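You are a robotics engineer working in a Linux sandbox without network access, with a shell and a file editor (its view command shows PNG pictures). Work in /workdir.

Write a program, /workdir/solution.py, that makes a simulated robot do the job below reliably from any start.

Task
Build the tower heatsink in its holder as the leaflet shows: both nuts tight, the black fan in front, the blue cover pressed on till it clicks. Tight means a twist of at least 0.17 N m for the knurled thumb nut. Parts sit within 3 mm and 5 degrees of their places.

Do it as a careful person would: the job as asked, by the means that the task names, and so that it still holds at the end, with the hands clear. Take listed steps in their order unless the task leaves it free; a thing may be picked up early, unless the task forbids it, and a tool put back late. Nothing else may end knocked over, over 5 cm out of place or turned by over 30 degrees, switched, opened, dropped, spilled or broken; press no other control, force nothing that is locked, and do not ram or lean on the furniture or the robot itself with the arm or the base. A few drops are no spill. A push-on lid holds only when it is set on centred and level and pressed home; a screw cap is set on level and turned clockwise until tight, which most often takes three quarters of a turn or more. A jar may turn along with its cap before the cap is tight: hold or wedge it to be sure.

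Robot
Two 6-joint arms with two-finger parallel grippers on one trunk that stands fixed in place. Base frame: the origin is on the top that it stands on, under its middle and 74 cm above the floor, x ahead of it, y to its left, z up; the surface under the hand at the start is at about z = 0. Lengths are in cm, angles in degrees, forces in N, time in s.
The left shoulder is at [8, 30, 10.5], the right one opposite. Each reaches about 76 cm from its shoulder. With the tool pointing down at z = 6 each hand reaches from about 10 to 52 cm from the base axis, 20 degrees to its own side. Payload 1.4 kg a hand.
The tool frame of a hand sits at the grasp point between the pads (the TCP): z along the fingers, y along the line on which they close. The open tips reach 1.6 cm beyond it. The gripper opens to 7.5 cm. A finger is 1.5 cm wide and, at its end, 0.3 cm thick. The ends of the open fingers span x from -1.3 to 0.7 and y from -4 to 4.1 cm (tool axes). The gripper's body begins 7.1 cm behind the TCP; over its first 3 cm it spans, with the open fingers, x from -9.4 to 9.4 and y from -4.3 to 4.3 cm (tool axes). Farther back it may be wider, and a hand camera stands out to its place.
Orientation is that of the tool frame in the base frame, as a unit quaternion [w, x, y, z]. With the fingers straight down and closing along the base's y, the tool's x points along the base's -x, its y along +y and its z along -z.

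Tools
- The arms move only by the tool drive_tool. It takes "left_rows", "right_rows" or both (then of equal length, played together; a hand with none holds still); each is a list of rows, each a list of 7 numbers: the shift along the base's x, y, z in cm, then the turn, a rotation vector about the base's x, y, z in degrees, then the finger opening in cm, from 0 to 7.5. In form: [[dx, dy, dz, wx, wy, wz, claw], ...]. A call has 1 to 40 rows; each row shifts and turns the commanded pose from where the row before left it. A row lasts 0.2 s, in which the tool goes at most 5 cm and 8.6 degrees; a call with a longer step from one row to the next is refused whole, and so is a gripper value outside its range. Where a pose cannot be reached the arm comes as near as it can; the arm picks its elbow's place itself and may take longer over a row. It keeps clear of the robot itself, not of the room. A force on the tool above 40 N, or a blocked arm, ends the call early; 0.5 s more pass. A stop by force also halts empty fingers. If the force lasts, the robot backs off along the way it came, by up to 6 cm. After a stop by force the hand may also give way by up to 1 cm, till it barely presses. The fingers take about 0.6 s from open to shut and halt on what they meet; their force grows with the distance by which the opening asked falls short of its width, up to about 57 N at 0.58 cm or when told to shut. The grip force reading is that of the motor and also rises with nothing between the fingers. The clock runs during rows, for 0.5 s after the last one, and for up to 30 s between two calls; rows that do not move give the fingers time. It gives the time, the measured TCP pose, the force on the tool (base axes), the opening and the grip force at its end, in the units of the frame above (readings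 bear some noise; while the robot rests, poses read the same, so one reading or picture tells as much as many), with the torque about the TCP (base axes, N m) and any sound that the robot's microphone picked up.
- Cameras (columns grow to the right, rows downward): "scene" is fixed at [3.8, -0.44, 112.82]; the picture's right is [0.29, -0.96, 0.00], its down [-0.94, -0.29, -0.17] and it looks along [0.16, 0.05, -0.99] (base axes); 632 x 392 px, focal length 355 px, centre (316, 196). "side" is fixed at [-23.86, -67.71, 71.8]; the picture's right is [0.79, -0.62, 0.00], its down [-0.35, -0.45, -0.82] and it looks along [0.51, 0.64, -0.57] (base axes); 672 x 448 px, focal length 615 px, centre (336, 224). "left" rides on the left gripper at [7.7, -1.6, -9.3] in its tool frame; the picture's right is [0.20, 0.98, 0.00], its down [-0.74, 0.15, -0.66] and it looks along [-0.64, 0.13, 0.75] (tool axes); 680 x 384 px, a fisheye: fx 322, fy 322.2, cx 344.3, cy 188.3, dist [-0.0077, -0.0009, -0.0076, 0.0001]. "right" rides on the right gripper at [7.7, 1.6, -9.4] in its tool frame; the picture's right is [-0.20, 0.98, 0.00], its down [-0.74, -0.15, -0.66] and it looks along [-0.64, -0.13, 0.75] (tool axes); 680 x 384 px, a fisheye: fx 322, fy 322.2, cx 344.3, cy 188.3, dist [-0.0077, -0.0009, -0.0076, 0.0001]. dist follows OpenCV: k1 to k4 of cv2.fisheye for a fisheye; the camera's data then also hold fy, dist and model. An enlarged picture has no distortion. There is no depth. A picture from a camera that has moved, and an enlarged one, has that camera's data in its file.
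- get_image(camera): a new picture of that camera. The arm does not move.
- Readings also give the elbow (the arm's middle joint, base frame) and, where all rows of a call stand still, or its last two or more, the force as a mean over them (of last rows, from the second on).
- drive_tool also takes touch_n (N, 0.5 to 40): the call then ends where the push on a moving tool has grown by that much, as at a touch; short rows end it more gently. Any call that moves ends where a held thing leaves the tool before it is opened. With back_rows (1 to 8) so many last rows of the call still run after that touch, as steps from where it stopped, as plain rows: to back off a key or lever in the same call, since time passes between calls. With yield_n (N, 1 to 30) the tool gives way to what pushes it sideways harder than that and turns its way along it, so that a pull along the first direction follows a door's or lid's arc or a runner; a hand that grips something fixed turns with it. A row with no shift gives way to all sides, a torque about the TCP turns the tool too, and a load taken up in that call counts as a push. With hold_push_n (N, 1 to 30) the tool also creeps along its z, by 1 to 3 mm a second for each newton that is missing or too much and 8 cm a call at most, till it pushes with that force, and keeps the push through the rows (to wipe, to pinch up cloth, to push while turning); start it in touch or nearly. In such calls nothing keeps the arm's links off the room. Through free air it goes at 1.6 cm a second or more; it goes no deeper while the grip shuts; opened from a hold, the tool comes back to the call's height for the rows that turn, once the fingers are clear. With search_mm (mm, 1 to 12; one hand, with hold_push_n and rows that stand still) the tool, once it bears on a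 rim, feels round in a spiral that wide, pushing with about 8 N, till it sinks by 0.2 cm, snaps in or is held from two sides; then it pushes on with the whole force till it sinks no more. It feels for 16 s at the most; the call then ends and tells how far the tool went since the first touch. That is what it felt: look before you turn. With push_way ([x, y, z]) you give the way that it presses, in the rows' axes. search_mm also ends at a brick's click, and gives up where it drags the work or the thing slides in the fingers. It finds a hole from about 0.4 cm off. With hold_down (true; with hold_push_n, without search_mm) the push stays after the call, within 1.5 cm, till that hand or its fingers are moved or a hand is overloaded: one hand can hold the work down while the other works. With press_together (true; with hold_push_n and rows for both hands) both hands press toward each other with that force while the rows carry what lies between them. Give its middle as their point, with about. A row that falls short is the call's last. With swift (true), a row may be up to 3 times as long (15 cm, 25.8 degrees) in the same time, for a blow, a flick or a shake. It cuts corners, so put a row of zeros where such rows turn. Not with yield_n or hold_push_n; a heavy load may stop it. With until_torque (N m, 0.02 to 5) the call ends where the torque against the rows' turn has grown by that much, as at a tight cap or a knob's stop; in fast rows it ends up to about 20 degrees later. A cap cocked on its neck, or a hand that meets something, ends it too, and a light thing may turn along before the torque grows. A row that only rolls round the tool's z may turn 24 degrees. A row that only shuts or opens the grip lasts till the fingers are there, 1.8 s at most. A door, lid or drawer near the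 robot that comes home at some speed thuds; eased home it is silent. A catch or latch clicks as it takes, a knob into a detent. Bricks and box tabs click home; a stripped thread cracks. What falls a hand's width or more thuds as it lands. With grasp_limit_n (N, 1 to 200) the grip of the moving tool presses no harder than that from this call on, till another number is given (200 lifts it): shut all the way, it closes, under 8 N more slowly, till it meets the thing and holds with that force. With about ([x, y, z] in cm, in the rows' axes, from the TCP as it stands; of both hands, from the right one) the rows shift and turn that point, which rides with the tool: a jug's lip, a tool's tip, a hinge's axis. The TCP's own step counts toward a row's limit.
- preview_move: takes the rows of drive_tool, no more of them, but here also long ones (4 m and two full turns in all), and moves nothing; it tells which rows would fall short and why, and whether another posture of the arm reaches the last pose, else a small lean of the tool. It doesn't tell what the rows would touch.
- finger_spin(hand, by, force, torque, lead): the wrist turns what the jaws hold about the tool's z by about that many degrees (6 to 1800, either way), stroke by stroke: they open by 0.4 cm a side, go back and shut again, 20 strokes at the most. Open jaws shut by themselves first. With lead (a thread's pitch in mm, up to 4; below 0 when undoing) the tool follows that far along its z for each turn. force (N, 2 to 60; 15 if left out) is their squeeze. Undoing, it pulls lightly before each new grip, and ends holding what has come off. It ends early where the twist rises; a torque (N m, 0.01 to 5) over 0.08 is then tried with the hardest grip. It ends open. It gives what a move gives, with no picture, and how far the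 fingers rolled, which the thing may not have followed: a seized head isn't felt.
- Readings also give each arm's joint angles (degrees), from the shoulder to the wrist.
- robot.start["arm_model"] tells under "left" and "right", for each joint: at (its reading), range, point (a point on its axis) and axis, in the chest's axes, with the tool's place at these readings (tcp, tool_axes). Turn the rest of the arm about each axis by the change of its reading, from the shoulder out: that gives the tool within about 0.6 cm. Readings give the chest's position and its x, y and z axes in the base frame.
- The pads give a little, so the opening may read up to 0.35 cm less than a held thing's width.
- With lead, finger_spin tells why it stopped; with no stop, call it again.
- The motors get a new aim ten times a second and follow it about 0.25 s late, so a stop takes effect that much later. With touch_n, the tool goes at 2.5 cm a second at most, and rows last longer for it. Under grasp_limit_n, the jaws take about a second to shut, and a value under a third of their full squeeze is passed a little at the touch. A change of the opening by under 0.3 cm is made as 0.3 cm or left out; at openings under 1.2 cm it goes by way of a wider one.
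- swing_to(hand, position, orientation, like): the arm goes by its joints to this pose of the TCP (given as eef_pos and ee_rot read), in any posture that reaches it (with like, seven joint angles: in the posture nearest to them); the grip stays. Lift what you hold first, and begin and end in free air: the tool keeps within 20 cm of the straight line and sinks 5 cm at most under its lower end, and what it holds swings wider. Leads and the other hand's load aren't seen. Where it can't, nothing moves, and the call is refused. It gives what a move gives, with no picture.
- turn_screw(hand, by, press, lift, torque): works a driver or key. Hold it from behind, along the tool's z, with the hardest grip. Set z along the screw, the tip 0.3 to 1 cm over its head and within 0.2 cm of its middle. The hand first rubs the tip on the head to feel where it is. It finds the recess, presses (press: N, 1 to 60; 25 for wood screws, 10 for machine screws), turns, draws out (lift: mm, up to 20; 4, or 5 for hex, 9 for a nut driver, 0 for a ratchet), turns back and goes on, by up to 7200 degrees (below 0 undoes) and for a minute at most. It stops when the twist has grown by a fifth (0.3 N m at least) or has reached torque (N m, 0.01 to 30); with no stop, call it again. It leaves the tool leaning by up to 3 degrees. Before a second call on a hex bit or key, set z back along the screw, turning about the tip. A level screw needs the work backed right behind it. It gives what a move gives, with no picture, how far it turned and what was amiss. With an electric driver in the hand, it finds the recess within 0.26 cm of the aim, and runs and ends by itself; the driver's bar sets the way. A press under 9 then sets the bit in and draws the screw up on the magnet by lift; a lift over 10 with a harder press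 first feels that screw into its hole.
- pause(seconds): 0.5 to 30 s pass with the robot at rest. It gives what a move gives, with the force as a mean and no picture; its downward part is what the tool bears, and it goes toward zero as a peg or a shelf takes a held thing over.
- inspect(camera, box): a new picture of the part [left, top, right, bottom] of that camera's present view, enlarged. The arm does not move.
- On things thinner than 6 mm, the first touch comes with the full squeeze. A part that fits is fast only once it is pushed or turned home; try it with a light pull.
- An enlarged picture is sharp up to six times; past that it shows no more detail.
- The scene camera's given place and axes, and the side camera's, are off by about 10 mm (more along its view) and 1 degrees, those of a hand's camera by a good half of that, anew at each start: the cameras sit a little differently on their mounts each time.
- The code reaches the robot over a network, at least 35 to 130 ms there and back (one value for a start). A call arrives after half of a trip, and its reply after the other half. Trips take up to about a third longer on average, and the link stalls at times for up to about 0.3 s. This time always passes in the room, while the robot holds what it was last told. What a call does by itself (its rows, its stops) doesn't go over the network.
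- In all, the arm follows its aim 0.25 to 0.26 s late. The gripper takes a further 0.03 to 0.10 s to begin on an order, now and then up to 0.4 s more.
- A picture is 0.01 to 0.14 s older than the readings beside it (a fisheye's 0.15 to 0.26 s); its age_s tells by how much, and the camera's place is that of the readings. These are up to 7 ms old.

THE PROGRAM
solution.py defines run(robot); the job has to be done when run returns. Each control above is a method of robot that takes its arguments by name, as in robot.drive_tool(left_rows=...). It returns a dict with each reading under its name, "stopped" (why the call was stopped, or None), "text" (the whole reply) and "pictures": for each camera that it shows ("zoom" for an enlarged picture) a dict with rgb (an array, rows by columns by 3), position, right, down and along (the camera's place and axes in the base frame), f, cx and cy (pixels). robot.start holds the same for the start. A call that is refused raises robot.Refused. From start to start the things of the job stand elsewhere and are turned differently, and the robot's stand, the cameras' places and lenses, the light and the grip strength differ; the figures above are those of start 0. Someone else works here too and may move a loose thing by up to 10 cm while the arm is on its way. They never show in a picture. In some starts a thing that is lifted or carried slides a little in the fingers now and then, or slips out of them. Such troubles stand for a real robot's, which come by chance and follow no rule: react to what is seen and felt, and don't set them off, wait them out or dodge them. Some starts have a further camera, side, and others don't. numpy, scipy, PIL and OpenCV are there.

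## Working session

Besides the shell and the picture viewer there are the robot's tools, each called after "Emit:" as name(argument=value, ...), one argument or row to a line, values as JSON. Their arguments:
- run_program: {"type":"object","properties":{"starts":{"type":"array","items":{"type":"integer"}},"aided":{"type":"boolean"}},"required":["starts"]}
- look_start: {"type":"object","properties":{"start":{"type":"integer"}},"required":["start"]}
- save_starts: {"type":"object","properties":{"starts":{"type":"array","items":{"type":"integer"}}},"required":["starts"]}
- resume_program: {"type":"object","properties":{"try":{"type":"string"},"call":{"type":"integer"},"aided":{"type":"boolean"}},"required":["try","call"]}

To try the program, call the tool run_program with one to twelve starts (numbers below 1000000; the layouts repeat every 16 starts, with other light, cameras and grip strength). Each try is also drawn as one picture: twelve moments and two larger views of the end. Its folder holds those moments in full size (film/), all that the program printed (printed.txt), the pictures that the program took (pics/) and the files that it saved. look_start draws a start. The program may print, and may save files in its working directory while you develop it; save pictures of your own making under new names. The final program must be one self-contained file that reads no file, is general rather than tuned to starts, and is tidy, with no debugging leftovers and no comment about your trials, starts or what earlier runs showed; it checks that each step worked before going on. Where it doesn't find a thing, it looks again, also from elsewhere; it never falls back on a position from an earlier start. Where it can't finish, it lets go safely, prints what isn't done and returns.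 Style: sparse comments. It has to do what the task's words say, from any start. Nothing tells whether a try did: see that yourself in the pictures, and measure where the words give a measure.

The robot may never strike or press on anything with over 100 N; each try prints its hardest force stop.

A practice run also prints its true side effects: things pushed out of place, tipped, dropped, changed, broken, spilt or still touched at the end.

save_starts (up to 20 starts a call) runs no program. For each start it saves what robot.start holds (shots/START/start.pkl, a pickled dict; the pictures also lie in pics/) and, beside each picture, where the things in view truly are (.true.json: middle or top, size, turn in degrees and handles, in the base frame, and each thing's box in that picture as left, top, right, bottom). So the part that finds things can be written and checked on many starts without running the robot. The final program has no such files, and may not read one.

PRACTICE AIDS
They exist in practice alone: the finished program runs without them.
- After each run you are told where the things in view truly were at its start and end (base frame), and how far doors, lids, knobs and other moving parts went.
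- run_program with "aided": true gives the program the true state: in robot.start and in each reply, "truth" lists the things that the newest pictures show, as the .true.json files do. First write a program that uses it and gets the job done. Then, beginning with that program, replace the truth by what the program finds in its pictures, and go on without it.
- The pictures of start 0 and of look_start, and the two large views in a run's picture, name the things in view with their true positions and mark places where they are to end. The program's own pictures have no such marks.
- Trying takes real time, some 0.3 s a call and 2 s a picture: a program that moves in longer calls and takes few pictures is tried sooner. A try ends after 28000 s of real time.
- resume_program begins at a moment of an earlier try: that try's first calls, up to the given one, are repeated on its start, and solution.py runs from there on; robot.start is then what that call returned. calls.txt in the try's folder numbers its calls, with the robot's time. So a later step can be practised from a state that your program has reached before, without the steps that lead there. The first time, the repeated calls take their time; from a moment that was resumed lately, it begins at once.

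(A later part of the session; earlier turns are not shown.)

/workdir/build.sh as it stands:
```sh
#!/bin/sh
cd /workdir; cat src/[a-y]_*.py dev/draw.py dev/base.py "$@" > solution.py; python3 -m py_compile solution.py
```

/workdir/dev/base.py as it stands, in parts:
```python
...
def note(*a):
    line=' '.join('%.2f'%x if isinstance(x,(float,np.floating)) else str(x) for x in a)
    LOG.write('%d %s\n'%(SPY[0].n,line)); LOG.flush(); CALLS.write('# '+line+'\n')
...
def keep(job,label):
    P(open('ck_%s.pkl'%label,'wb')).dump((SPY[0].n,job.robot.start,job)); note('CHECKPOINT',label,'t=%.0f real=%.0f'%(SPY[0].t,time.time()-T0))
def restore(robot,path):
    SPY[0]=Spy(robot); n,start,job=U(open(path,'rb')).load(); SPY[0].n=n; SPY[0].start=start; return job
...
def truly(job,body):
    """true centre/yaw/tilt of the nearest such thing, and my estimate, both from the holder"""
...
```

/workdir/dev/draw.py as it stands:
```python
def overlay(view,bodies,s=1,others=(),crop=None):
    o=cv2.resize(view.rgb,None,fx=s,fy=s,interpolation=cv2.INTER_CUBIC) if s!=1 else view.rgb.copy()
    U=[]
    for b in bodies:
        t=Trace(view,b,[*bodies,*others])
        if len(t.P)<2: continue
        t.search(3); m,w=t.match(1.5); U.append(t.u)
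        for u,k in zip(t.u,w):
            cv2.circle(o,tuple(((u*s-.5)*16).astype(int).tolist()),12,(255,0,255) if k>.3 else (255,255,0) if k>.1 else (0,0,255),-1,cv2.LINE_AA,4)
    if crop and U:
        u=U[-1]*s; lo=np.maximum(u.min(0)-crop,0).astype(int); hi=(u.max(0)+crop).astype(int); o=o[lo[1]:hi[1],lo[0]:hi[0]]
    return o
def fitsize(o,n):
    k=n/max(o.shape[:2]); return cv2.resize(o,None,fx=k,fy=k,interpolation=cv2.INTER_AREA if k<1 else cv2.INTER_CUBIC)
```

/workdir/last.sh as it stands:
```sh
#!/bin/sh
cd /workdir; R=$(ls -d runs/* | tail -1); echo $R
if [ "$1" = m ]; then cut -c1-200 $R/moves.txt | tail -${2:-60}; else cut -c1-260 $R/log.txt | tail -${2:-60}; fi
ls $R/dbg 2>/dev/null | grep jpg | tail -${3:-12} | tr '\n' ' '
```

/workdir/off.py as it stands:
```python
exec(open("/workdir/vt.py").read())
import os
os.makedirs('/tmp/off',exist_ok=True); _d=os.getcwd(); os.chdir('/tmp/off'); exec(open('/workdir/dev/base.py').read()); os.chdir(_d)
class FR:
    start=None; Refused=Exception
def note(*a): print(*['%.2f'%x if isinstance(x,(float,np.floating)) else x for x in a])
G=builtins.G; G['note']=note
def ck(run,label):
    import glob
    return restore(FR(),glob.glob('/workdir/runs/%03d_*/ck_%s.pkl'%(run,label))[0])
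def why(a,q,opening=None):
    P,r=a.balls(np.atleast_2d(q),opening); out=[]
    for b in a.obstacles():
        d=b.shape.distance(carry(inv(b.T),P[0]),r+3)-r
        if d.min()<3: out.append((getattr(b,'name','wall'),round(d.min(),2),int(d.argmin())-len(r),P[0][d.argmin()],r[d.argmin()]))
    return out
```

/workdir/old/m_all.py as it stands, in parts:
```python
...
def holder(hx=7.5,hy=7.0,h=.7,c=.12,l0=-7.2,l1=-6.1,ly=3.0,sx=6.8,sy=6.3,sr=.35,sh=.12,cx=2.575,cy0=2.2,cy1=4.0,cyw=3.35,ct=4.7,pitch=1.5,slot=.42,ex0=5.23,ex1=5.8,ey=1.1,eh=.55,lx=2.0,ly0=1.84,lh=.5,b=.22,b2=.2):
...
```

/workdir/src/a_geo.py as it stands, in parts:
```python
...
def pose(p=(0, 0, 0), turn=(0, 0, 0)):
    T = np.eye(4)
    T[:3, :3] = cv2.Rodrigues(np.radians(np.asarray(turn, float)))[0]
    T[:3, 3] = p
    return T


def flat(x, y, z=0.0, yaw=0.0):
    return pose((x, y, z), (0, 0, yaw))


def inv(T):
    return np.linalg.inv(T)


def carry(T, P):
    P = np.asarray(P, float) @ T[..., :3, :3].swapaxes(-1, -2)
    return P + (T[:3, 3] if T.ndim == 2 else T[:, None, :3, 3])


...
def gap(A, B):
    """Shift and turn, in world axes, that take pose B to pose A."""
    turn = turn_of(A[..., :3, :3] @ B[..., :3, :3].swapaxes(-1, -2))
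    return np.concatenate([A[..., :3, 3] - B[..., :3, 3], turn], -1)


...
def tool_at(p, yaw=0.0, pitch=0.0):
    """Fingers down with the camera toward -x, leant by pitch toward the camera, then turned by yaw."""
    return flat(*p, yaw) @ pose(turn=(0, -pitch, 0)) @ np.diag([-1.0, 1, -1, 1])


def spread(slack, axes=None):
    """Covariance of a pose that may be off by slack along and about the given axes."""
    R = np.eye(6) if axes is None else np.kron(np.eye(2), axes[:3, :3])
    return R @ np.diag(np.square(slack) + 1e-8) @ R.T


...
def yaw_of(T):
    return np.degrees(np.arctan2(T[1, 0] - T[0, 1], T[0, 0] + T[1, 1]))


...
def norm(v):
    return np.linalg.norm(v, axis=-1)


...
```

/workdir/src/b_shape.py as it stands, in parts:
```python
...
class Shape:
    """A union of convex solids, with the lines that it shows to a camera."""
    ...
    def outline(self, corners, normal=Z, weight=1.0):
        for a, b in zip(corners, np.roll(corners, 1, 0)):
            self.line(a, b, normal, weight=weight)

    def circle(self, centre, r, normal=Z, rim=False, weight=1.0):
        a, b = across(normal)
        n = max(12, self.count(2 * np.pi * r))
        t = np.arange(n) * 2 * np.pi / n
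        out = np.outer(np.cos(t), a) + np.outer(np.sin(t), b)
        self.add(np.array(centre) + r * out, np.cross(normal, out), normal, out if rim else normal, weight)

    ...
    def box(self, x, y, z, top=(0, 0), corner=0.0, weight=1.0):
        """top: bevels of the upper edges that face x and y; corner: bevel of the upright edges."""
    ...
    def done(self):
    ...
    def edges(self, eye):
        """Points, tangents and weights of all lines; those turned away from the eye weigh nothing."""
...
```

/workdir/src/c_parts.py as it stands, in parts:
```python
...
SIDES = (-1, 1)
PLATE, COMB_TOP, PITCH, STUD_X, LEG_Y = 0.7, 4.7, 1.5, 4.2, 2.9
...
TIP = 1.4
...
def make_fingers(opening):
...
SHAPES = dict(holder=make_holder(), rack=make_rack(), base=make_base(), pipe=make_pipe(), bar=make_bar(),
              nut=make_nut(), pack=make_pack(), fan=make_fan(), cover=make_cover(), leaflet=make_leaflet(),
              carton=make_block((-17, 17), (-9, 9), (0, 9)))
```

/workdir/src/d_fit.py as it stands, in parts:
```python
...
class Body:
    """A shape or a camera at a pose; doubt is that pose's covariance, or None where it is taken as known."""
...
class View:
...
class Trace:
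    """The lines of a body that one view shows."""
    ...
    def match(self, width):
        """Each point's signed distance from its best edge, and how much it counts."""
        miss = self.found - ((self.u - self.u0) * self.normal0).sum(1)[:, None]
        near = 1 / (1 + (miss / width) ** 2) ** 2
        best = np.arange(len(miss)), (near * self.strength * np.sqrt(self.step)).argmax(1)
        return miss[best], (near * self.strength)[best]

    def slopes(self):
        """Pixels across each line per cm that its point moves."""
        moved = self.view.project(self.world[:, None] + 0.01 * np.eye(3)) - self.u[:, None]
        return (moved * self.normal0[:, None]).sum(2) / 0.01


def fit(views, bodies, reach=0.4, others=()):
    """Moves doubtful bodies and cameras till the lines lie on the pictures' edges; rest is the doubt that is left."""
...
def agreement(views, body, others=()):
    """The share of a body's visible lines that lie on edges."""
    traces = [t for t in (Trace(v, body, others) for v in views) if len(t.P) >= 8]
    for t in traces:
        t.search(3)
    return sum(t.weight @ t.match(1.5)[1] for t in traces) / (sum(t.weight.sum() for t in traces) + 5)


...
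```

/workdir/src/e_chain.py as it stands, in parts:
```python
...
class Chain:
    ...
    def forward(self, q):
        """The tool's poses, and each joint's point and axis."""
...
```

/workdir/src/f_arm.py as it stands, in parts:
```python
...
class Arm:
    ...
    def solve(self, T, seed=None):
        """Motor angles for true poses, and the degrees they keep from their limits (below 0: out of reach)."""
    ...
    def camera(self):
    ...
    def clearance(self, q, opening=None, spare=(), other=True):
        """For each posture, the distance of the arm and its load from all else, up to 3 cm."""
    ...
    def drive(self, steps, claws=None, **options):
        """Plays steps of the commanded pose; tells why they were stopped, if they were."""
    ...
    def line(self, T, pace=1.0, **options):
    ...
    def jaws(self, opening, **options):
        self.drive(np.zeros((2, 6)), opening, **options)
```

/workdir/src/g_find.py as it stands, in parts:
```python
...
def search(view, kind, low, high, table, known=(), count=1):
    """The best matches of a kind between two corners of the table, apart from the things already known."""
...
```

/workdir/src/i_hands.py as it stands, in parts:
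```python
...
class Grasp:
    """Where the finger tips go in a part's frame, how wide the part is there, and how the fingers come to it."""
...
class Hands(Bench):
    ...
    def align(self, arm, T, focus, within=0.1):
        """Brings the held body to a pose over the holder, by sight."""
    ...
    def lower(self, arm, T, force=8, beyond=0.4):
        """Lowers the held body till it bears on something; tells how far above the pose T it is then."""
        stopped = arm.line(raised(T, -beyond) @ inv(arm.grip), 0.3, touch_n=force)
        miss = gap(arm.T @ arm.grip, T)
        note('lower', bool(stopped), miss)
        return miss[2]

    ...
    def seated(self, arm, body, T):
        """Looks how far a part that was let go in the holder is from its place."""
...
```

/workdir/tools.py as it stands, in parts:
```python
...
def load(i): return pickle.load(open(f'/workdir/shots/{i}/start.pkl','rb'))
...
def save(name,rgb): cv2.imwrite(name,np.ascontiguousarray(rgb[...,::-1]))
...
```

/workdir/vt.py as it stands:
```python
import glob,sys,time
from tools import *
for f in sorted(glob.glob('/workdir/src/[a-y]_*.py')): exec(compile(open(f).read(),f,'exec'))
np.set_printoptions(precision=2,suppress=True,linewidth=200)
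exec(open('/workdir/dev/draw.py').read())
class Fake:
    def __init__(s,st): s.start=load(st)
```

```bash
cd /workdir && ./last.sh m 70 | sed 's/| mine.*//'
```

```text
runs/017_start3
259 drive t417 r n7 d[ 0.01  0.01 -1.3   0.   -0.   -0.  ] c0.00 {'touch_n': 5} -> p[ 41.33 -10.42   5.34] F[-0.2  0.5 -2.3] M[-0.04  0.01  0.01] o2.06 g53 stopped in row 5 (right hand): the force on 
# lower True [-0.01  0.02 -0.28  0.17 -0.06  0.02]
# TRUE [4.2 0.  4.1] yaw 85.0 tilt 0 
260 drive t419 r n8 d[ -0.03  -0.05  -0.13   0.31  -0.35 -18.02] c0.00  -> p[ 41.37 -10.52   5.27] F[3.31 1.55 3.95] M[-0.12  0.07  0.04] o2.06 g53  
# TRUE [4.2 0.  4.1] yaw 68.0 tilt 0 
261 drive t421 r n2 d[0. 0. 0. 0. 0. 0.] c3.00  -> p[ 41.35 -10.49   5.29] F[0.01 0.08 0.08] M[0.02 0.01 0.03] o3.07 g0  
# open TRUE [4.2 0.  4.1] yaw 68.0 tilt 0 
262 drive t424 r n14 d[ 0.05  0.11  0.18 -0.63  0.67 36.02] c3.00  -> p[ 41.41 -10.39   5.39] F[-2.13 -1.25 -0.26] M[ 0.02 -0.02  0.01] o3.07 g0  
263 drive t426 r n2 d[0. 0. 0. 0. 0. 0.] c0.00  -> p[ 41.42 -10.37   5.39] F[1.89 0.78 2.77] M[-0.01  0.06 -0.01] o2.06 g54  
264 drive t429 r n14 d[ -0.05  -0.11  -0.18   0.63  -0.67 -36.02] c0.00  -> p[ 41.4 -10.6   5.3] F[0.93 0.22 2.39] M[-0.06  0.    0.01] o2.06 g53  
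# TRUE [ 4.2 -0.1  4.1] yaw 33.0 tilt 0 
265 drive t430 r n2 d[0. 0. 0. 0. 0. 0.] c3.00  -> p[ 41.37 -10.55   5.27] F[-1.87 -0.8  -0.12] M[-0.05 -0.04  0.03] o3.07 g0  
# open TRUE [ 4.2 -0.1  4.1] yaw 33.0 tilt 0 
266 drive t434 r n14 d[ 0.05  0.11  0.18 -0.63  0.67 36.02] c3.00  -> p[ 41.4  -10.35   5.51] F[-2.23 -1.18 -0.32] M[-0.01 -0.02 -0.04] o3.07 g0  
267 drive t435 r n2 d[0. 0. 0. 0. 0. 0.] c0.00  -> p[ 41.37 -10.32   5.46] F[2.21 0.56 2.47] M[-0.04  0.02 -0.05] o2.00 g53  
268 drive t438 r n14 d[ -0.05  -0.11  -0.18   0.63  -0.67 -36.02] c0.00  -> p[ 41.36 -10.57   5.33] F[-1.57 -0.48  1.2 ] M[-0.09 -0.13 -0.03] o1.94 g53  
# TRUE [ 4.2 -0.1  4.1] yaw 4.0 tilt 0 
269 drive t440 r n2 d[0. 0. 0. 0. 0. 0.] c3.00  -> p[ 41.34 -10.59   5.26] F[-0.35 -0.19  0.17] M[-0.02  0.03  0.01] o3.02 g0  
# open TRUE [ 4.2 -0.1  4.1] yaw 4.0 tilt 0 
270 drive t443 r n14 d[ 0.05  0.11  0.18 -0.63  0.67 36.02] c3.00  -> p[ 41.28 -10.34   5.38] F[-0.97 -0.57 -0.54] M[ 0.02 -0.01 -0.01] o3.02 g0  
271 drive t444 r n2 d[0. 0. 0. 0. 0. 0.] c0.00  -> p[ 41.28 -10.36   5.4 ] F[-2.5  -1.52 -0.14] M[ 0.07  0.02 -0.01] o2.02 g53  
272 drive t448 r n14 d[ -0.05  -0.11  -0.18   0.63  -0.67 -36.02] c0.00  -> p[ 41.32 -10.54   5.32] F[0.8  0.63 0.65] M[-0.08  0.06  0.05] o1.98 g52  
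# TRUE [ 4.2 -0.1  4.1] yaw -33.0 tilt 0 
273 drive t449 r n2 d[0. 0. 0. 0. 0. 0.] c3.00  -> p[ 41.26 -10.54   5.26] F[0.98 0.34 0.81] M[-0.01  0.04  0.02] o2.99 g0  
# open TRUE [ 4.2 -0.1  4.1] yaw -33.0 tilt 0 
274 drive t452 r n14 d[ 0.05  0.11  0.18 -0.63  0.67 36.02] c3.00  -> p[ 41.37 -10.34   5.42] F[0.62 0.7  0.23] M[ 0.02 -0.02  0.01] o2.99 g0  
275 drive t454 r n2 d[0. 0. 0. 0. 0. 0.] c0.00  -> p[ 41.34 -10.35   5.37] F[0.97 0.49 1.03] M[-0.06  0.01 -0.02] o2.06 g53  
276 drive t457 r n14 d[ -0.05  -0.11  -0.18   0.63  -0.67 -36.02] c0.00  -> p[ 41.31 -10.53   5.27] F[ 0.94 -0.01  1.58] M[-0.06  0.05  0.02] o2.06 g52  
# TRUE [ 4.2 -0.1  4.1] yaw -68.0 tilt 0 
277 drive t458 r n2 d[0. 0. 0. 0. 0. 0.] c3.00  -> p[ 41.29 -10.57   5.25] F[-1.7  -0.65 -0.35] M[ 0.   -0.02  0.  ] o3.06 g0  
# open TRUE [ 4.2 -0.1  4.1] yaw -68.0 tilt 0 
278 drive t462 r n14 d[ 0.05  0.11  0.18 -0.63  0.67 36.02] c3.00  -> p[ 41.32 -10.35   5.42] F[-0.56 -0.28 -0.31] M[ 0.05 -0.01  0.  ] o3.06 g0  
279 drive t463 r n2 d[0. 0. 0. 0. 0. 0.] c0.00  -> p[ 41.39 -10.31   5.44] F[0.46 0.29 1.57] M[-0.02  0.01 -0.02] o2.06 g53  
280 drive t466 r n14 d[ -0.05  -0.11  -0.18   0.63  -0.67 -36.02] c0.00  -> p[ 41.38 -10.5    5.32] F[2.1  0.49 4.46] M[-0.11  0.02  0.03] o2.06 g52  
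# TRUE [4.2 0.  4.1] yaw -103.0 tilt 0 
281 drive t468 r n2 d[0. 0. 0. 0. 0. 0.] c3.00  -> p[ 41.38 -10.53   5.25] F[-0.93 -0.31  0.73] M[-0.02 -0.02  0.  ] o3.07 g0  
# open TRUE [4.2 0.  4.1] yaw -103.0 tilt 0 
282 drive t471 r n14 d[ 0.05  0.11  0.18 -0.63  0.67 36.02] c3.00  -> p[ 41.32 -10.25   5.42] F[-2.42 -1.56 -0.37] M[ 0.03  0.01 -0.02] o3.07 g0  
283 drive t472 r n2 d[0. 0. 0. 0. 0. 0.] c0.00  -> p[ 41.35 -10.28   5.4 ] F[2.03 0.74 3.1 ] M[-0.04  0.02  0.  ] o2.02 g53  
284 drive t476 r n14 d[ -0.05  -0.11  -0.18   0.63  -0.67 -36.02] c0.00  -> p[ 41.35 -10.5    5.28] F[2.85 1.16 5.06] M[-0.08 -0.04  0.01] o1.94 g53  
# TRUE [4.2 0.  4.1] yaw -131.0 tilt 0 
285 drive t477 r n2 d[0. 0. 0. 0. 0. 0.] c3.00  -> p[ 41.34 -10.48   5.32] F[ 0.43 -0.11  0.31] M[ 0.    0.02 -0.01] o3.04 g0  
# open TRUE [4.2 0.  4.1] yaw -131.0 tilt 0 
286 drive t481 r n14 d[ 0.05  0.11  0.18 -0.63  0.67 36.02] c3.00  -> p[ 41.37 -10.23   5.45] F[-2.7  -1.52 -0.3 ] M[0.01 0.03 0.02] o3.04 g0  
287 drive t482 r n2 d[0. 0. 0. 0. 0. 0.] c0.00  -> p[ 41.38 -10.27   5.42] F[2.26 1.33 3.56] M[-0.07  0.08  0.02] o2.02 g53  
288 drive t485 r n14 d[ -0.05  -0.11  -0.18   0.63  -0.67 -36.02] c0.00  -> p[ 41.39 -10.49   5.32] F[3.2  1.12 3.86] M[-0.05 -0.02  0.02] o2.00 g53  
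# TRUE [4.2 0.  4.1] yaw -167.0 tilt 0 
289 drive t487 r n2 d[0. 0. 0. 0. 0. 0.] c3.00  -> p[ 41.39 -10.47   5.34] F[ 0.2  -0.06  0.13] M[ 0.    0.01 -0.01] o3.01 g0  
# open TRUE [4.2 0.  4.1] yaw -167.0 tilt 0 
290 drive t490 r n14 d[ 0.05  0.11  0.18 -0.63  0.67 36.02] c3.00  -> p[ 41.27 -10.4    5.28] F[ 0.23 -0.13 -0.44] M[ 0.    0.   -0.03] o3.01 g0  
291 drive t492 r n2 d[0. 0. 0. 0. 0. 0.] c0.00  -> p[ 41.27 -10.37   5.29] F[-1.68 -0.92 -0.51] M[ 0.   -0.02  0.01] o2.06 g53  
292 drive t495 r n14 d[ -0.05  -0.11  -0.18   0.63  -0.67 -36.02] c0.00  -> p[ 41.29 -10.54   5.19] F[3.63 1.14 3.14] M[-0.09  0.05  0.04] o2.06 g53  
# TRUE [ 4.2 -0.1  4.1] yaw 157.0 tilt 0 
293 drive t496 r n2 d[0. 0. 0. 0. 0. 0.] c3.00  -> p[ 41.29 -10.54   5.18] F[1.71 0.87 0.61] M[0.   0.01 0.  ] o3.06 g0  
# CHECKPOINT nut_on t=496 real=167
```

```bash
cd /workdir && cat > dev/t.py <<'E'
def run(robot):
    j=restore(robot,'/workdir/runs/017_start3/ck_nut_on.pkl'); a=j.right; b=a.held
    axis=j.holder.T@flat(STUD_X,0,3.45); tool=tool_at((0,0,0.3+TIP))@pose((-.085,0,0))
    def at(yaw,dz=0): return axis@flat(0,0,dz,yaw)@tool
    def arc(y0,y1,dz,n,c0=None,c1=None,**o):
        q=a.solve([at(y,dz) for y in np.linspace(y0,y1,n+1)[1:]],a.q)[0]
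        T=a.chain.forward(np.vstack([a.aim,q]))[0]; st=gap(T[1:],T[:-1]); z=np.zeros((1,6)); cl=[a.claw]*n
        if c0 is not None: st=np.vstack([z,st,z,z]); cl=[c0]*(n+2)+[c1]
        s=a.drive(st,cl,**o); a.aim=a.q if s else q[-1]; return s
    y=-18; hits=0
    for k in range(90):
        dz=-min(.45,k*.008)
        arc(y,19,dz,6,3.0,0)
        s=arc(19,-19,dz,6,until_torque=.3); y=yaw_of(inv(axis)@a.T@inv(tool))
        note(k,y,a.reply['right_ft_torque'],a.force,s,truly(j,b)[:40])
        if s:
            hits+=1
            if hits==1: keep(j,'nut_tight')
            if hits==3: break
    a.jaws(3.0)
    keep(j,'nut_done')
E
./build.sh dev/t.py
```

```text
(no output)
```

Emit:
resume_program(
  try="017_start3",
  call=293,
  aided=true,
)

```text
start 3: the program ran to its end; ended at 765 s after 107 calls; force stops 0; side effects: none; picture: runs/018_start3/film.png
truly, at the start (base frame, cm): copper base block middle [28.2, 19.4, 1.6], turned 58.0 degrees; looped heat pipe middle [40.6, 18.5, 7.0], turned -90.0 degrees; looped heat pipe middle [44.4, 18.5, 7.0], turned -90.0 degrees; looped heat pipe middle [48.4, 18.5, 7.0], turned -90.0 degrees; clamp bar middle [60.1, 26.3, 0.9], turned -110.0 degrees; fin pack middle [18.6, -14.3, 1.0], turned 95.0 degrees; fin pack middle [23.1, -40.1, 1.0], turned -98.0 degrees; fin pack middle [16.2, -1.3, 1.0], turned -49.0 degrees; fin pack middle [36.5, -43.7, 1.0], turned -40.0 degrees; slide-on fan middle [35.1, -26.2, 4.2], turned -116.0 degrees; slide-on fan middle [44.8, -31.8, 4.2], turned -128.0 degrees; knurled thumb nut middle [25.6, -1.1, 0.7], turned -63.0 degrees; knurled thumb nut middle [33.5, 6.2, 0.7], turned -114.0 degrees; top cover middle [45.5, 1.7, 0.7], turned -105.0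 degrees; carton middle [48.0, 43.5, 4.5], turned 0.0 degrees; tower heatsink leaflet middle [62.2, -10.5, 13.3], turned -91.0 degrees
truly, at the end (base frame, cm): copper base block middle [37.0, -10.5, 2.4], turned 91.0 degrees; looped heat pipe middle [38.5, -10.5, 7.6], turned -90.0 degrees; looped heat pipe middle [37.0, -10.5, 7.6], turned -90.0 degrees; looped heat pipe middle [35.5, -10.5, 7.6], turned -90.0 degrees; clamp bar middle [37.0, -10.5, 3.1], turned 91.0 degrees; fin pack middle [18.6, -14.3, 1.0], turned 95.0 degrees; fin pack middle [23.1, -40.1, 1.0], turned -98.0 degrees; fin pack middle [16.2, -1.3, 1.0], turned -49.0 degrees; fin pack middle [36.5, -43.7, 1.0], turned -40.0 degrees; slide-on fan middle [35.1, -26.2, 4.2], turned -116.0 degrees; slide-on fan middle [44.8, -31.8, 4.2], turned -128.0 degrees; knurled thumb nut middle [25.6, -1.1, 0.7], turned -63.0 degrees; knurled thumb nut middle [41.2, -10.4, 3.7], turned 64.0 degrees; top cover middle [45.5, 1.7, 0.7], turned -105.0 degrees; tower heatsink leaflet middle [62.2, -10.5, 13.3], turned -91.0 degrees
```

```bash
cd /workdir && R=$(ls -d runs/* | tail -1); awk 'NR%5==1' $R/log.txt | cut -c1-150; echo; tail -7 $R/log.txt | cut -c1-330; tail -9 $R/moves.txt | grep -v '^#' | cut -c1-250
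```

```text
295 0 -18.34 [0.07, -0.15, 0.05] [2.2 1.  2. ] None TRUE [4.2 0.  4.1] yaw 120.0 tilt 0 | mi
305 5 -18.21 [0.02, -0.12, 0.08] [-2.5 -0.5 -0.2] None TRUE [ 4.2 -0.1  4. ] yaw -68.0 tilt 0 |
315 10 -18.31 [-0.04, 0.08, 0.05] [4.1 0.7 2.7] None TRUE [4.2 0.  4. ] yaw 102.0 tilt 0 | mi
325 15 -18.45 [0.0, -0.03, 0.03] [-2.5 -1.3 -0.1] None TRUE [ 4.2 -0.1  3.9] yaw -85.0 tilt 0 |
335 20 -18.09 [0.01, 0.01, 0.08] [1.1 0.9 1.8] None TRUE [ 4.2 -0.1  3.9] yaw 92.0 tilt 0 | 
345 25 -17.98 [0.03, -0.02, 0.05] [ 0.1 -1.2  0.2] None TRUE [ 4.2 -0.1  3.9] yaw -98.0 tilt 0 |
355 30 -18.09 [0.02, -0.12, 0.03] [ 1.7 -0.1  4.3] None TRUE [ 4.2 -0.1  3.8] yaw 73.0 tilt 0 | 
365 35 -17.86 [0.01, -0.15, 0.02] [1.2 1.1 2.1] None TRUE [ 4.2 -0.1  3.8] yaw -115.0 tilt 0 
375 40 -17.75 [-0.12, 0.08, 0.05] [3.5 2.2 3.9] None TRUE [ 4.2 -0.1  3.7] yaw 58.0 tilt 0 | 
385 45 -17.63 [0.08, -0.11, 0.03] [2.7 0.4 4.1] None TRUE [ 4.2 -0.1  3.7] yaw -129.0 tilt 0 
395 50 -3.58 [-0.03, 0.0, -0.01] [-2.2 -1.   0.3] stopped in row 5 (right hand): the torque grew by the amount asked; the commanded pose is now the me

391 48 -17.87 [-0.08, -0.12, 0.03] [ 1.6  2.2 -0.4] None TRUE [ 4.2 -0.1  3.7] yaw 118.0 tilt 0 |
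393 49 -17.98 [0.04, 0.0, 0.0] [-1.9 -0.5  0.2] None TRUE [ 4.2 -0.1  3.7] yaw 91.0 tilt 0 | 
395 50 -3.58 [-0.03, 0.0, -0.01] [-2.2 -1.   0.3] stopped in row 5 (right hand): the torque grew by the amount asked; the commanded pose is now the measured one TRUE [ 4.2 -0.1  3.7] yaw 67.0 tilt 0 | 
395 CHECKPOINT nut_tight t=754 real=342
397 51 -3.01 [0.02, -0.07, -0.18] [-3.  -1.1 -0.6] stopped in row 6 (right hand): the torque grew by the amount asked; the commanded pose is now the measured one TRUE [4.2 0.1 3.7] yaw 64.0 tilt 0 | min
399 52 16.76 [0.02, -0.06, -0.17] [-1.6  0.  -0.5] stopped in row 3 (right hand): the torque grew by the amount asked; the commanded pose is now the measured one TRUE [4.2 0.1 3.7] yaw 64.0 tilt 0 | min
400 CHECKPOINT nut_done t=765 real=355
396 drive t758 r n9 d[-0.07  0.15  0.08 -0.96  0.74 22.57] c0.00  -> p[ 41.31 -10.39   5.11] F[ 0.75  0.45 -0.13] M[-0.06  0.04 -0.02] o2.06 g53  
397 drive t760 r n6 d[ -0.05  -0.04  -0.07   0.7   -0.71 -37.99] c0.00 {'until_torque': 0.3} -> p[ 41.39 -10.41   5.03] F[-3.  -1.1 -0.6] M[ 0.02 -0.07 -0.18] o1.94 g53 stopped in row 6 (right hand): the torque grew by the amount asked; the commanded
398 drive t763 r n9 d[-0.12  0.03 -0.03 -0.85  0.85 22.  ] c0.00  -> p[ 41.29 -10.39   5.13] F[ 0.24 -0.04  0.14] M[-0.05  0.03 -0.01] o2.08 g53  
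399 drive t764 r n6 d[ -0.05  -0.04  -0.07   0.7   -0.71 -37.99] c0.00 {'until_torque': 0.3} -> p[ 41.3  -10.35   5.15] F[-1.6  0.  -0.5] M[ 0.02 -0.06 -0.17] o2.06 g52 stopped in row 3 (right hand): the torque grew by the amount asked; the commanded
400 drive t765 r n2 d[0. 0. 0. 0. 0. 0.] c3.00  -> p[ 41.35 -10.38   5.2 ] F[-1.73 -0.9  -0.75] M[ 0.02 -0.02  0.  ] o2.98 g0  
```

```bash
cd /workdir && cat > dev/t.py <<'E'
def run(robot):
    j=restore(robot,'/workdir/runs/018_start3/ck_nut_tight.pkl'); a=j.right; b=a.held
    axis=j.holder.T@flat(STUD_X,0,3.05); tool=tool_at((0,0,0.3+TIP))@pose((-.085,0,0))
    def at(yaw,dz=0): return axis@flat(0,0,dz,yaw)@tool
    def rep(y):
        tr=SPY[0].truth; n=min((t for t in tr if 'nut' in t['name']),key=lambda t:-t['centre'][2]); ba=[t['yaw'] for t in tr if 'clamp' in t['name']]
        note(y,yaw_of(inv(axis)@a.T@inv(tool)),a.reply['right_ft_torque'],a.force,a.opening,n['yaw'],n['centre'],ba,a.reply['stopped'],[l for l in a.reply['text'].split('\n') if 'sound' in l.lower()])
    a.jaws(3.0); a.line(at(19)); a.jaws(0); rep(19)
    for y in [*range(17,-20,-2),-17,-15,-13,-11,-9]:
        a.line(at(y)); rep(y)
    a.jaws(3.0); rep(0)
E
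./build.sh dev/t.py
```

```text
(no output)
```

Emit:
resume_program(
  try="018_start3",
  call=395,
  aided=true,
)

```text
start 3: the program ran to its end; ended at 790 s after 28 calls; force stops 0; side effects: none; picture: runs/019_start3/film.png
truly, at the start (base frame, cm): copper base block middle [28.2, 19.4, 1.6], turned 58.0 degrees; looped heat pipe middle [40.6, 18.5, 7.0], turned -90.0 degrees; looped heat pipe middle [44.4, 18.5, 7.0], turned -90.0 degrees; looped heat pipe middle [48.4, 18.5, 7.0], turned -90.0 degrees; clamp bar middle [60.1, 26.3, 0.9], turned -110.0 degrees; fin pack middle [18.6, -14.3, 1.0], turned 95.0 degrees; fin pack middle [23.1, -40.1, 1.0], turned -98.0 degrees; fin pack middle [16.2, -1.3, 1.0], turned -49.0 degrees; fin pack middle [36.5, -43.7, 1.0], turned -40.0 degrees; slide-on fan middle [35.1, -26.2, 4.2], turned -116.0 degrees; slide-on fan middle [44.8, -31.8, 4.2], turned -128.0 degrees; knurled thumb nut middle [25.6, -1.1, 0.7], turned -63.0 degrees; knurled thumb nut middle [33.5, 6.2, 0.7], turned -114.0 degrees; top cover middle [45.5, 1.7, 0.7], turned -105.0 degrees; carton middle [48.0, 43.5, 4.5], turned 0.0 degrees; tower heatsink leaflet middle [62.2, -10.5, 13.3], turned -91.0 degrees
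truly, at the end (base frame, cm): copper base block middle [37.0, -10.5, 2.4], turned 91.0 degrees; looped heat pipe middle [38.5, -10.5, 7.6], turned -90.0 degrees; looped heat pipe middle [37.0, -10.5, 7.6], turned -90.0 degrees; looped heat pipe middle [35.5, -10.5, 7.6], turned -90.0 degrees; clamp bar middle [37.0, -10.5, 3.1], turned 91.0 degrees; fin pack middle [18.6, -14.3, 1.0], turned 95.0 degrees; fin pack middle [23.1, -40.1, 1.0], turned -98.0 degrees; fin pack middle [16.2, -1.3, 1.0], turned -49.0 degrees; fin pack middle [36.5, -43.7, 1.0], turned -40.0 degrees; slide-on fan middle [35.1, -26.2, 4.2], turned -116.0 degrees; slide-on fan middle [44.8, -31.8, 4.2], turned -128.0 degrees; knurled thumb nut middle [25.6, -1.1, 0.7], turned -63.0 degrees; knurled thumb nut middle [41.2, -10.4, 3.7], turned 56.0 degrees; top cover middle [45.5, 1.7, 0.7], turned -105.0 degrees; tower heatsink leaflet middle [62.2, -10.5, 13.3], turned -91.0 degrees
```

```bash
cd /workdir && ./last.sh l 40
```

```text
runs/019_start3
398 19 18.74 [-0.06, 0.05, -0.03] [1.33 0.44 0.73] 2.06 67.00 [41.2, -10.6, 3.7] [89.0] None []
399 17 18.16 [0.07, 0.03, 0.14] [ 0.45 -0.22  0.49] 2.06 67.00 [41.2, -10.6, 3.7] [89.0] None []
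400 15 16.76 [0.08, 0.05, 0.2] [-1.86 -1.78  0.29] 2.06 66.00 [41.2, -10.6, 3.7] [89.0] None []
401 13 14.56 [0.09, 0.06, 0.16] [2.07 0.25 1.56] 2.06 66.00 [41.2, -10.6, 3.7] [89.0] None []
402 11 12.26 [0.04, 0.02, 0.16] [2.57 0.65 1.6 ] 2.05 66.00 [41.2, -10.6, 3.7] [89.0] None []
403 9 10.29 [0.08, 0.06, 0.13] [1.46 0.25 0.89] 2.03 66.00 [41.2, -10.6, 3.7] [89.0] None []
404 7 7.99 [0.09, 0.03, 0.09] [ 1.01 -0.06  0.42] 2.02 66.00 [41.2, -10.6, 3.7] [89.0] None []
405 5 5.81 [0.06, 0.0, 0.01] [-0.89 -1.33 -0.04] 1.98 66.00 [41.2, -10.6, 3.7] [89.0] None []
406 3 3.29 [0.09, 0.0, 0.02] [3.24 0.99 2.35] 1.95 67.00 [41.2, -10.5, 3.7] [90.0] None []
407 1 1.68 [0.09, 0.06, 0.05] [ 1.16 -0.64  1.74] 1.95 66.00 [41.2, -10.5, 3.7] [89.0] None []
408 -1 0.54 [0.11, 0.02, 0.13] [3.1  0.94 2.27] 1.94 66.00 [41.2, -10.6, 3.7] [89.0] None []
409 -3 -1.41 [0.05, -0.03, 0.22] [ 0.98 -0.34  0.76] 1.94 66.00 [41.2, -10.6, 3.7] [89.0] None []
410 -5 -2.67 [0.03, 0.16, 0.35] [3.17 0.87 1.77] 1.94 65.00 [41.2, -10.6, 3.7] [89.0] None []
411 -7 -4.28 [0.04, -0.13, 0.31] [-2.12 -1.35 -0.05] 1.94 64.00 [41.2, -10.6, 3.7] [89.0] None []
412 -9 -6.34 [0.05, -0.04, 0.41] [2.14 0.23 1.28] 1.94 62.00 [41.2, -10.6, 3.7] [89.0] None []
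413 -11 -8.29 [0.08, -0.08, 0.36] [-1.79 -0.9  -0.06] 1.94 60.00 [41.2, -10.6, 3.7] [89.0] None []
414 -13 -10.12 [0.02, -0.02, 0.38] [2.14 0.33 1.48] 1.94 59.00 [41.2, -10.6, 3.7] [89.0] None []
415 -15 -11.74 [0.12, -0.08, 0.44] [ 1.7  -0.67  1.93] 1.94 57.00 [41.2, -10.6, 3.7] [89.0] None []
416 -17 -13.70 [0.11, -0.11, 0.4] [ 2.91 -0.32  2.9 ] 1.94 55.00 [41.2, -10.6, 3.7] [89.0] None []
417 -19 -15.77 [0.08, -0.15, 0.47] [ 2.04 -0.25  1.8 ] 1.94 53.00 [41.2, -10.6, 3.7] [89.0] None []
418 -17 -15.77 [0.03, -0.11, 0.18] [-3.5  -1.48 -0.06] 1.94 53.00 [41.2, -10.6, 3.7] [89.0] None []
419 -15 -15.32 [0.0, -0.13, 0.03] [-2.49 -1.4  -0.05] 1.94 53.00 [41.2, -10.6, 3.7] [89.0] None []
420 -13 -13.47 [0.03, -0.09, -0.05] [-2.69 -0.72 -0.24] 1.94 55.00 [41.2, -10.5, 3.7] [91.0] None []
421 -11 -11.98 [0.05, -0.03, -0.09] [-2.93 -0.92  0.03] 1.94 56.00 [41.2, -10.4, 3.7] [91.0] None []
422 -9 -10.71 [0.05, 0.01, -0.24] [1.36 0.85 1.42] 1.94 56.00 [41.2, -10.4, 3.7] [91.0] None []
423 0 -9.33 [0.0, 0.03, -0.01] [ 0.08 -0.06  0.09] 3.02 56.00 [41.2, -10.4, 3.7] [91.0] None []
```

```bash
cd /workdir && cat > d6.py <<'E'
exec(open('off.py').read())
j=ck(18,'nut_done'); j.things=[]
ys=np.arange(-180,181,5)
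for H in ((37,-10.5),(32,-5.5)):
  D=flat(*H)@inv(j.holder.T)
  for b in j.built: b.T=D@b.T
  for a in (j.right,):
   a.errors[:]=0; a.held=None
   for sx in (1,-1):
    for pitch in (0,-10,-15,-20,-25,-30,-35):
     g=Grasp((0,0,.3),0,pitch,2,3,Z); ok=np.ones(len(ys),bool)
     for z in (3.0,4.4):
        q,r=a.solve([flat(H[0]+sx*4.2,H[1],z,y)@g.T for y in ys]); c=a.clearance(q,3.0,[j.built[1],j.built[5]],other=False)
        ok&=(r>6)&(c>.45)
     runs=np.flatnonzero(np.diff(np.r_[0,ok,0])).reshape(-1,2)
     print(H,a.side,sx,pitch,[(int(ys[p]),int(ys[k-1])) for p,k in runs])
E
python3 d6.py
```

```text
(37, -10.5) right 1 0 [(-15, 15)]
(37, -10.5) right 1 -10 [(-35, -30)]
(37, -10.5) right 1 -15 [(-45, -40)]
(37, -10.5) right 1 -20 [(-50, -45)]
(37, -10.5) right 1 -25 [(-50, -50)]
(37, -10.5) right 1 -30 [(-60, -55)]
(37, -10.5) right 1 -35 [(-65, -65)]
(37, -10.5) right -1 0 []
(37, -10.5) right -1 -10 [(145, 155)]
(37, -10.5) right -1 -15 [(135, 160)]
(37, -10.5) right -1 -20 [(130, 160)]
(37, -10.5) right -1 -25 [(130, 165)]
(37, -10.5) right -1 -30 [(120, 165)]
(37, -10.5) right -1 -35 [(115, 115), (125, 165)]
(32, -5.5) right 1 0 [(-15, 15)]
(32, -5.5) right 1 -10 [(-35, -15)]
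(32, -5.5) right 1 -15 [(-45, -25)]
(32, -5.5) right 1 -20 [(-50, -35)]
(32, -5.5) right 1 -25 [(-50, -40)]
(32, -5.5) right 1 -30 [(-60, -45)]
(32, -5.5) right 1 -35 [(-65, -65), (-55, -45)]
(32, -5.5) right -1 0 [(165, 165)]
(32, -5.5) right -1 -10 [(145, 170)]
(32, -5.5) right -1 -15 [(135, 170)]
(32, -5.5) right -1 -20 [(130, 175)]
(32, -5.5) right -1 -25 [(130, 175)]
(32, -5.5) right -1 -30 [(120, 175)]
(32, -5.5) right -1 -35 [(-180, -180), (125, 180)]
```

```bash
cd /workdir && cat >> off.py <<'E'
def shp(n): return SHAPES[n] if isinstance(n,str) else make_fingers(n)
def dump(path):
    d=pickle.load(open(path,'rb')); cam=Body(None,d['cam'],spread((.5,.5,.5,2,2,2))); vs=[]
    for p,sc in d['views']:
        v=View(dict(p,rgb=cv2.imdecode(p['rgb'],1)),cam); v.screens=[(shp(n),T) for n,T in sc]; vs.append(v)
    def B(n,T): b=Body(shp(n),T); b.name=n; return b
    d['views']=vs; d['bodies']=[B(*x) for x in d['bodies']]; d['others']=[B(*x) for x in d['others']]; return d
def pfit(make,p,free,cases,reach=(6,4,3,2.5,2.5),sig=.3):
    """cases: (views, body, others, mover); make(p)->Shape"""
    p=dict(p); p0=dict(p)
    for r in reach:
        S=make(p); D={k:make({**p,k:p[k]+.004}) for k in free}
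        H=np.eye(len(free))/sig**2; g=np.array([(p0[k]-p[k])/sig**2 for k in free]); sc=[]
        for views,body,others,mover in cases:
            body.shape=S; fit(views,[body],r*.02,others); sc.append(agreement(views,body,others))
            Js=[];ws=[];ms=[]
            for v in views:
                t=Trace(v,body,others)
                if len(t.P)<8: continue
                t.search(r); m,w=t.match(r*.5); sl=t.slopes(); eye=carry(inv(body.T),v.camera.T[:3,3]); cols=[]
                for k in free:
                    P=D[k].edges(eye)[0]
                    if len(P)!=len(S.edges(eye)[0]): print('count',k); cols.append(0*m); continue
                    d=(P[t.index]-t.P)/.004; d[norm(d)>5]=0; cols.append((sl*(d@body.T[:3,:3].T)).sum(1))
                Js.append(np.c_[np.array(cols).T,sl,np.radians(np.cross(t.world-body.T[:3,3],sl))]); ws.append(w*t.weight/r**2); ms.append(m)
            if not Js: continue
            J,w,m=np.vstack(Js),np.concatenate(ws),np.concatenate(ms); A=(J.T*w)@J; b=J.T@(w*m); n=len(free)
            K=A[:n,n:]@np.linalg.inv(A[n:,n:]+np.linalg.inv(spread((.5,.5,.5,2,2,2)))); H+=A[:n,:n]-K@A[n:,:n]; g+=b[:n]-K@b[n:]
        for k,s in zip(free,np.linalg.solve(H,g)): p[k]+=float(s)
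    print('agree',np.round(sc,2)); print({k:'%.3f+-%.3f'%(p[k],s) for k,s in zip(free,np.sqrt(np.diag(np.linalg.inv(H))))}); return p
E
cat > d7.py <<'E'
exec(open('off.py').read())
def make(p):
    globals().update(p); s = Shape()
    s.box((-hx, hx), (-hy, hy), (0, pl), (bv, bv))
    s.outline([(lx0, -ly, pl), (lx1, -ly, pl), (lx1, ly, pl), (lx0, ly, pl)], weight=1.5)
    for i in SIDES:
        for j in SIDES:
            s.circle((i * sx, j * sy, pl + sh), sr)
            for a, b in ((t0, t1), (t2, t3)):
                s.box((j * a, j * b), (i * ti, i * wi), (pl, ct), (cb,cb2), weight=0.5)
        s.box((-t3, t3), (i * wi, i * wo), (pl, wt), (cb3,cb3), weight=0.5)
        s.box((i * e0, i * e1), (-ey, ey), (pl, et), (0.21, 0.21), weight=0.5)
        s.box((-2, 2), (i * 1.835, i * 2.4), (pl, pl+.4), (0.21, 0.21), weight=0.3)
    return s.done()
p=dict(hx=7.5,hy=7,pl=.75,bv=.12,lx0=-7.2,lx1=-6.1,ly=3,sx=6.8,sy=6.3,sh=.17,sr=.335,t0=.42,t1=1.08,t2=1.92,t3=2.575,ti=2.195,wi=3.34,wo=4,ct=4.75,wt=4.751,cb=.23,cb2=.23,cb3=.23,e0=5.23,e1=5.79,ey=1.1,et=1.3)
cases=[]
for f in sorted(glob.glob('runs/016*/dbg/*align.pkl')+glob.glob('runs/016*/dbg/*seated.pkl')):
    d=dump(f); cases.append((d['views'],d['bodies'][0],d['bodies'][1:],None)); print(f[-15:],end=' ')
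p=pfit(make,p,[k for k in p if k not in('hx','hy')],cases)
v,b,o,_=cases[0]; v2,b2,o2,_=cases[4]
save('v/a.png',np.hstack([overlay(v[1],[b],1,o),overlay(v2[1],[b2],1,o2)]))
E
python3 d7.py
```

```text
/0196_align.pkl /0206_align.pkl /0213_align.pkl /0216_align.pkl 0224_seated.pkl /0241_align.pkl /0249_align.pkl /0254_align.pkl count pl
count pl
count pl
count pl
count pl
count pl
count pl
count pl
count pl
count pl
count pl
count pl
count pl
count pl
count pl
count pl
agree [0.69 0.54 0.5  0.51 0.56 0.49 0.51 0.5 ]
{'pl': '0.746+-0.151', 'bv': '0.108+-0.093', 'lx0': '-7.200+-0.300', 'lx1': '-6.100+-0.300', 'ly': '3.000+-0.300', 'sx': '6.818+-0.079', 'sy': '6.289+-0.059', 'sh': '0.179+-0.140', 'sr': '0.323+-0.014', 't0': '0.421+-0.006', 't1': '1.073+-0.009', 't2': '1.920+-0.015', 't3': '2.572+-0.017', 'ti': '2.191+-0.015', 'wi': '3.338+-0.027', 'wo': '3.997+-0.042', 'ct': '4.754+-0.197', 'wt': '4.753+-0.225', 'cb': '0.227+-0.179', 'cb2': '0.230+-0.180', 'cb3': '0.228+-0.225', 'e0': '5.230+-0.300', 'e1': '5.790+-0.300', 'ey': '1.100+-0.300', 'et': '1.300+-0.300'}
```

```bash
cd /workdir && python3 - <<'E'
import pickle
d=pickle.load(open('runs/016_start3/dbg/0254_align.pkl','rb'))
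for t in d['truth']: print({k:v for k,v in t.items() if k!='box'})
E
```

```text
{'name': 'copper base block', 'centre': [37.0, -10.5, 2.4], 'size': [3.6, 10.4, 3.1], 'yaw': 90.0, 'tilt': 0, 'foot_top_z': [0.8, 3.9]}
{'name': 'looped heat pipe', 'centre': [38.6, -10.5, 7.6], 'size': [6.8, 0.8, 12.5], 'yaw': -90.0, 'tilt': 1, 'foot_top_z': [1.3, 13.8]}
{'name': 'looped heat pipe', 'centre': [37.0, -10.5, 7.6], 'size': [6.8, 0.8, 12.5], 'yaw': -90.0, 'tilt': 1, 'foot_top_z': [1.3, 13.8]}
{'name': 'looped heat pipe', 'centre': [35.4, -10.5, 7.6], 'size': [6.8, 0.8, 12.5], 'yaw': -90.0, 'tilt': 1, 'foot_top_z': [1.3, 13.8]}
{'name': 'clamp bar', 'centre': [36.9, -10.5, 3.1], 'size': [2.8, 10.6, 1.8], 'yaw': 90.0, 'tilt': 0, 'foot_top_z': [2.2, 4.0]}
{'name': 'fin pack', 'centre': [18.6, -14.3, 1.0], 'size': [8.4, 5.2, 2.0], 'yaw': 95.0, 'tilt': 0, 'foot_top_z': [0.0, 2.0]}
{'name': 'fin pack', 'centre': [23.1, -40.1, 1.0], 'size': [8.4, 5.2, 2.0], 'yaw': -98.0, 'tilt': 0, 'foot_top_z': [0.0, 2.0]}
{'name': 'fin pack', 'centre': [16.2, -1.3, 1.0], 'size': [8.4, 5.2, 2.0], 'yaw': -49.0, 'tilt': 0, 'foot_top_z': [0.0, 2.0]}
{'name': 'fin pack', 'centre': [36.5, -43.7, 1.0], 'size': [8.4, 5.2, 2.0], 'yaw': -40.0, 'tilt': 0, 'foot_top_z': [0.0, 2.0]}
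{'name': 'slide-on fan', 'centre': [35.1, -26.2, 4.2], 'size': [9.0, 3.7, 8.3], 'yaw': -116.0, 'tilt': 0, 'foot_top_z': [0.0, 8.3]}
{'name': 'slide-on fan', 'centre': [44.8, -31.8, 4.2], 'size': [9.0, 3.7, 8.3], 'yaw': -128.0, 'tilt': 0, 'foot_top_z': [0.0, 8.3]}
{'name': 'knurled thumb nut', 'centre': [25.6, -1.1, 0.7], 'size': [2.2, 2.2, 1.3], 'yaw': -63.0, 'tilt': 0, 'foot_top_z': [0.0, 1.3]}
{'name': 'knurled thumb nut', 'centre': [41.2, -10.4, 5.0], 'size': [2.2, 2.2, 1.3], 'yaw': 83.0, 'tilt': 1, 'foot_top_z': [4.3, 5.7]}
{'name': 'top cover', 'centre': [45.5, 1.7, 0.7], 'size': [7.2, 4.8, 1.4], 'yaw': -105.0, 'tilt': 0, 'foot_top_z': [0.0, 1.4]}
{'name': 'tower heatsink leaflet', 'centre': [62.2, -10.5, 13.3], 'size': [42.0, 19.3, 26.5], 'yaw': -91.0, 'tilt': 0, 'foot_top_z': [0.0, 26.5]}
```

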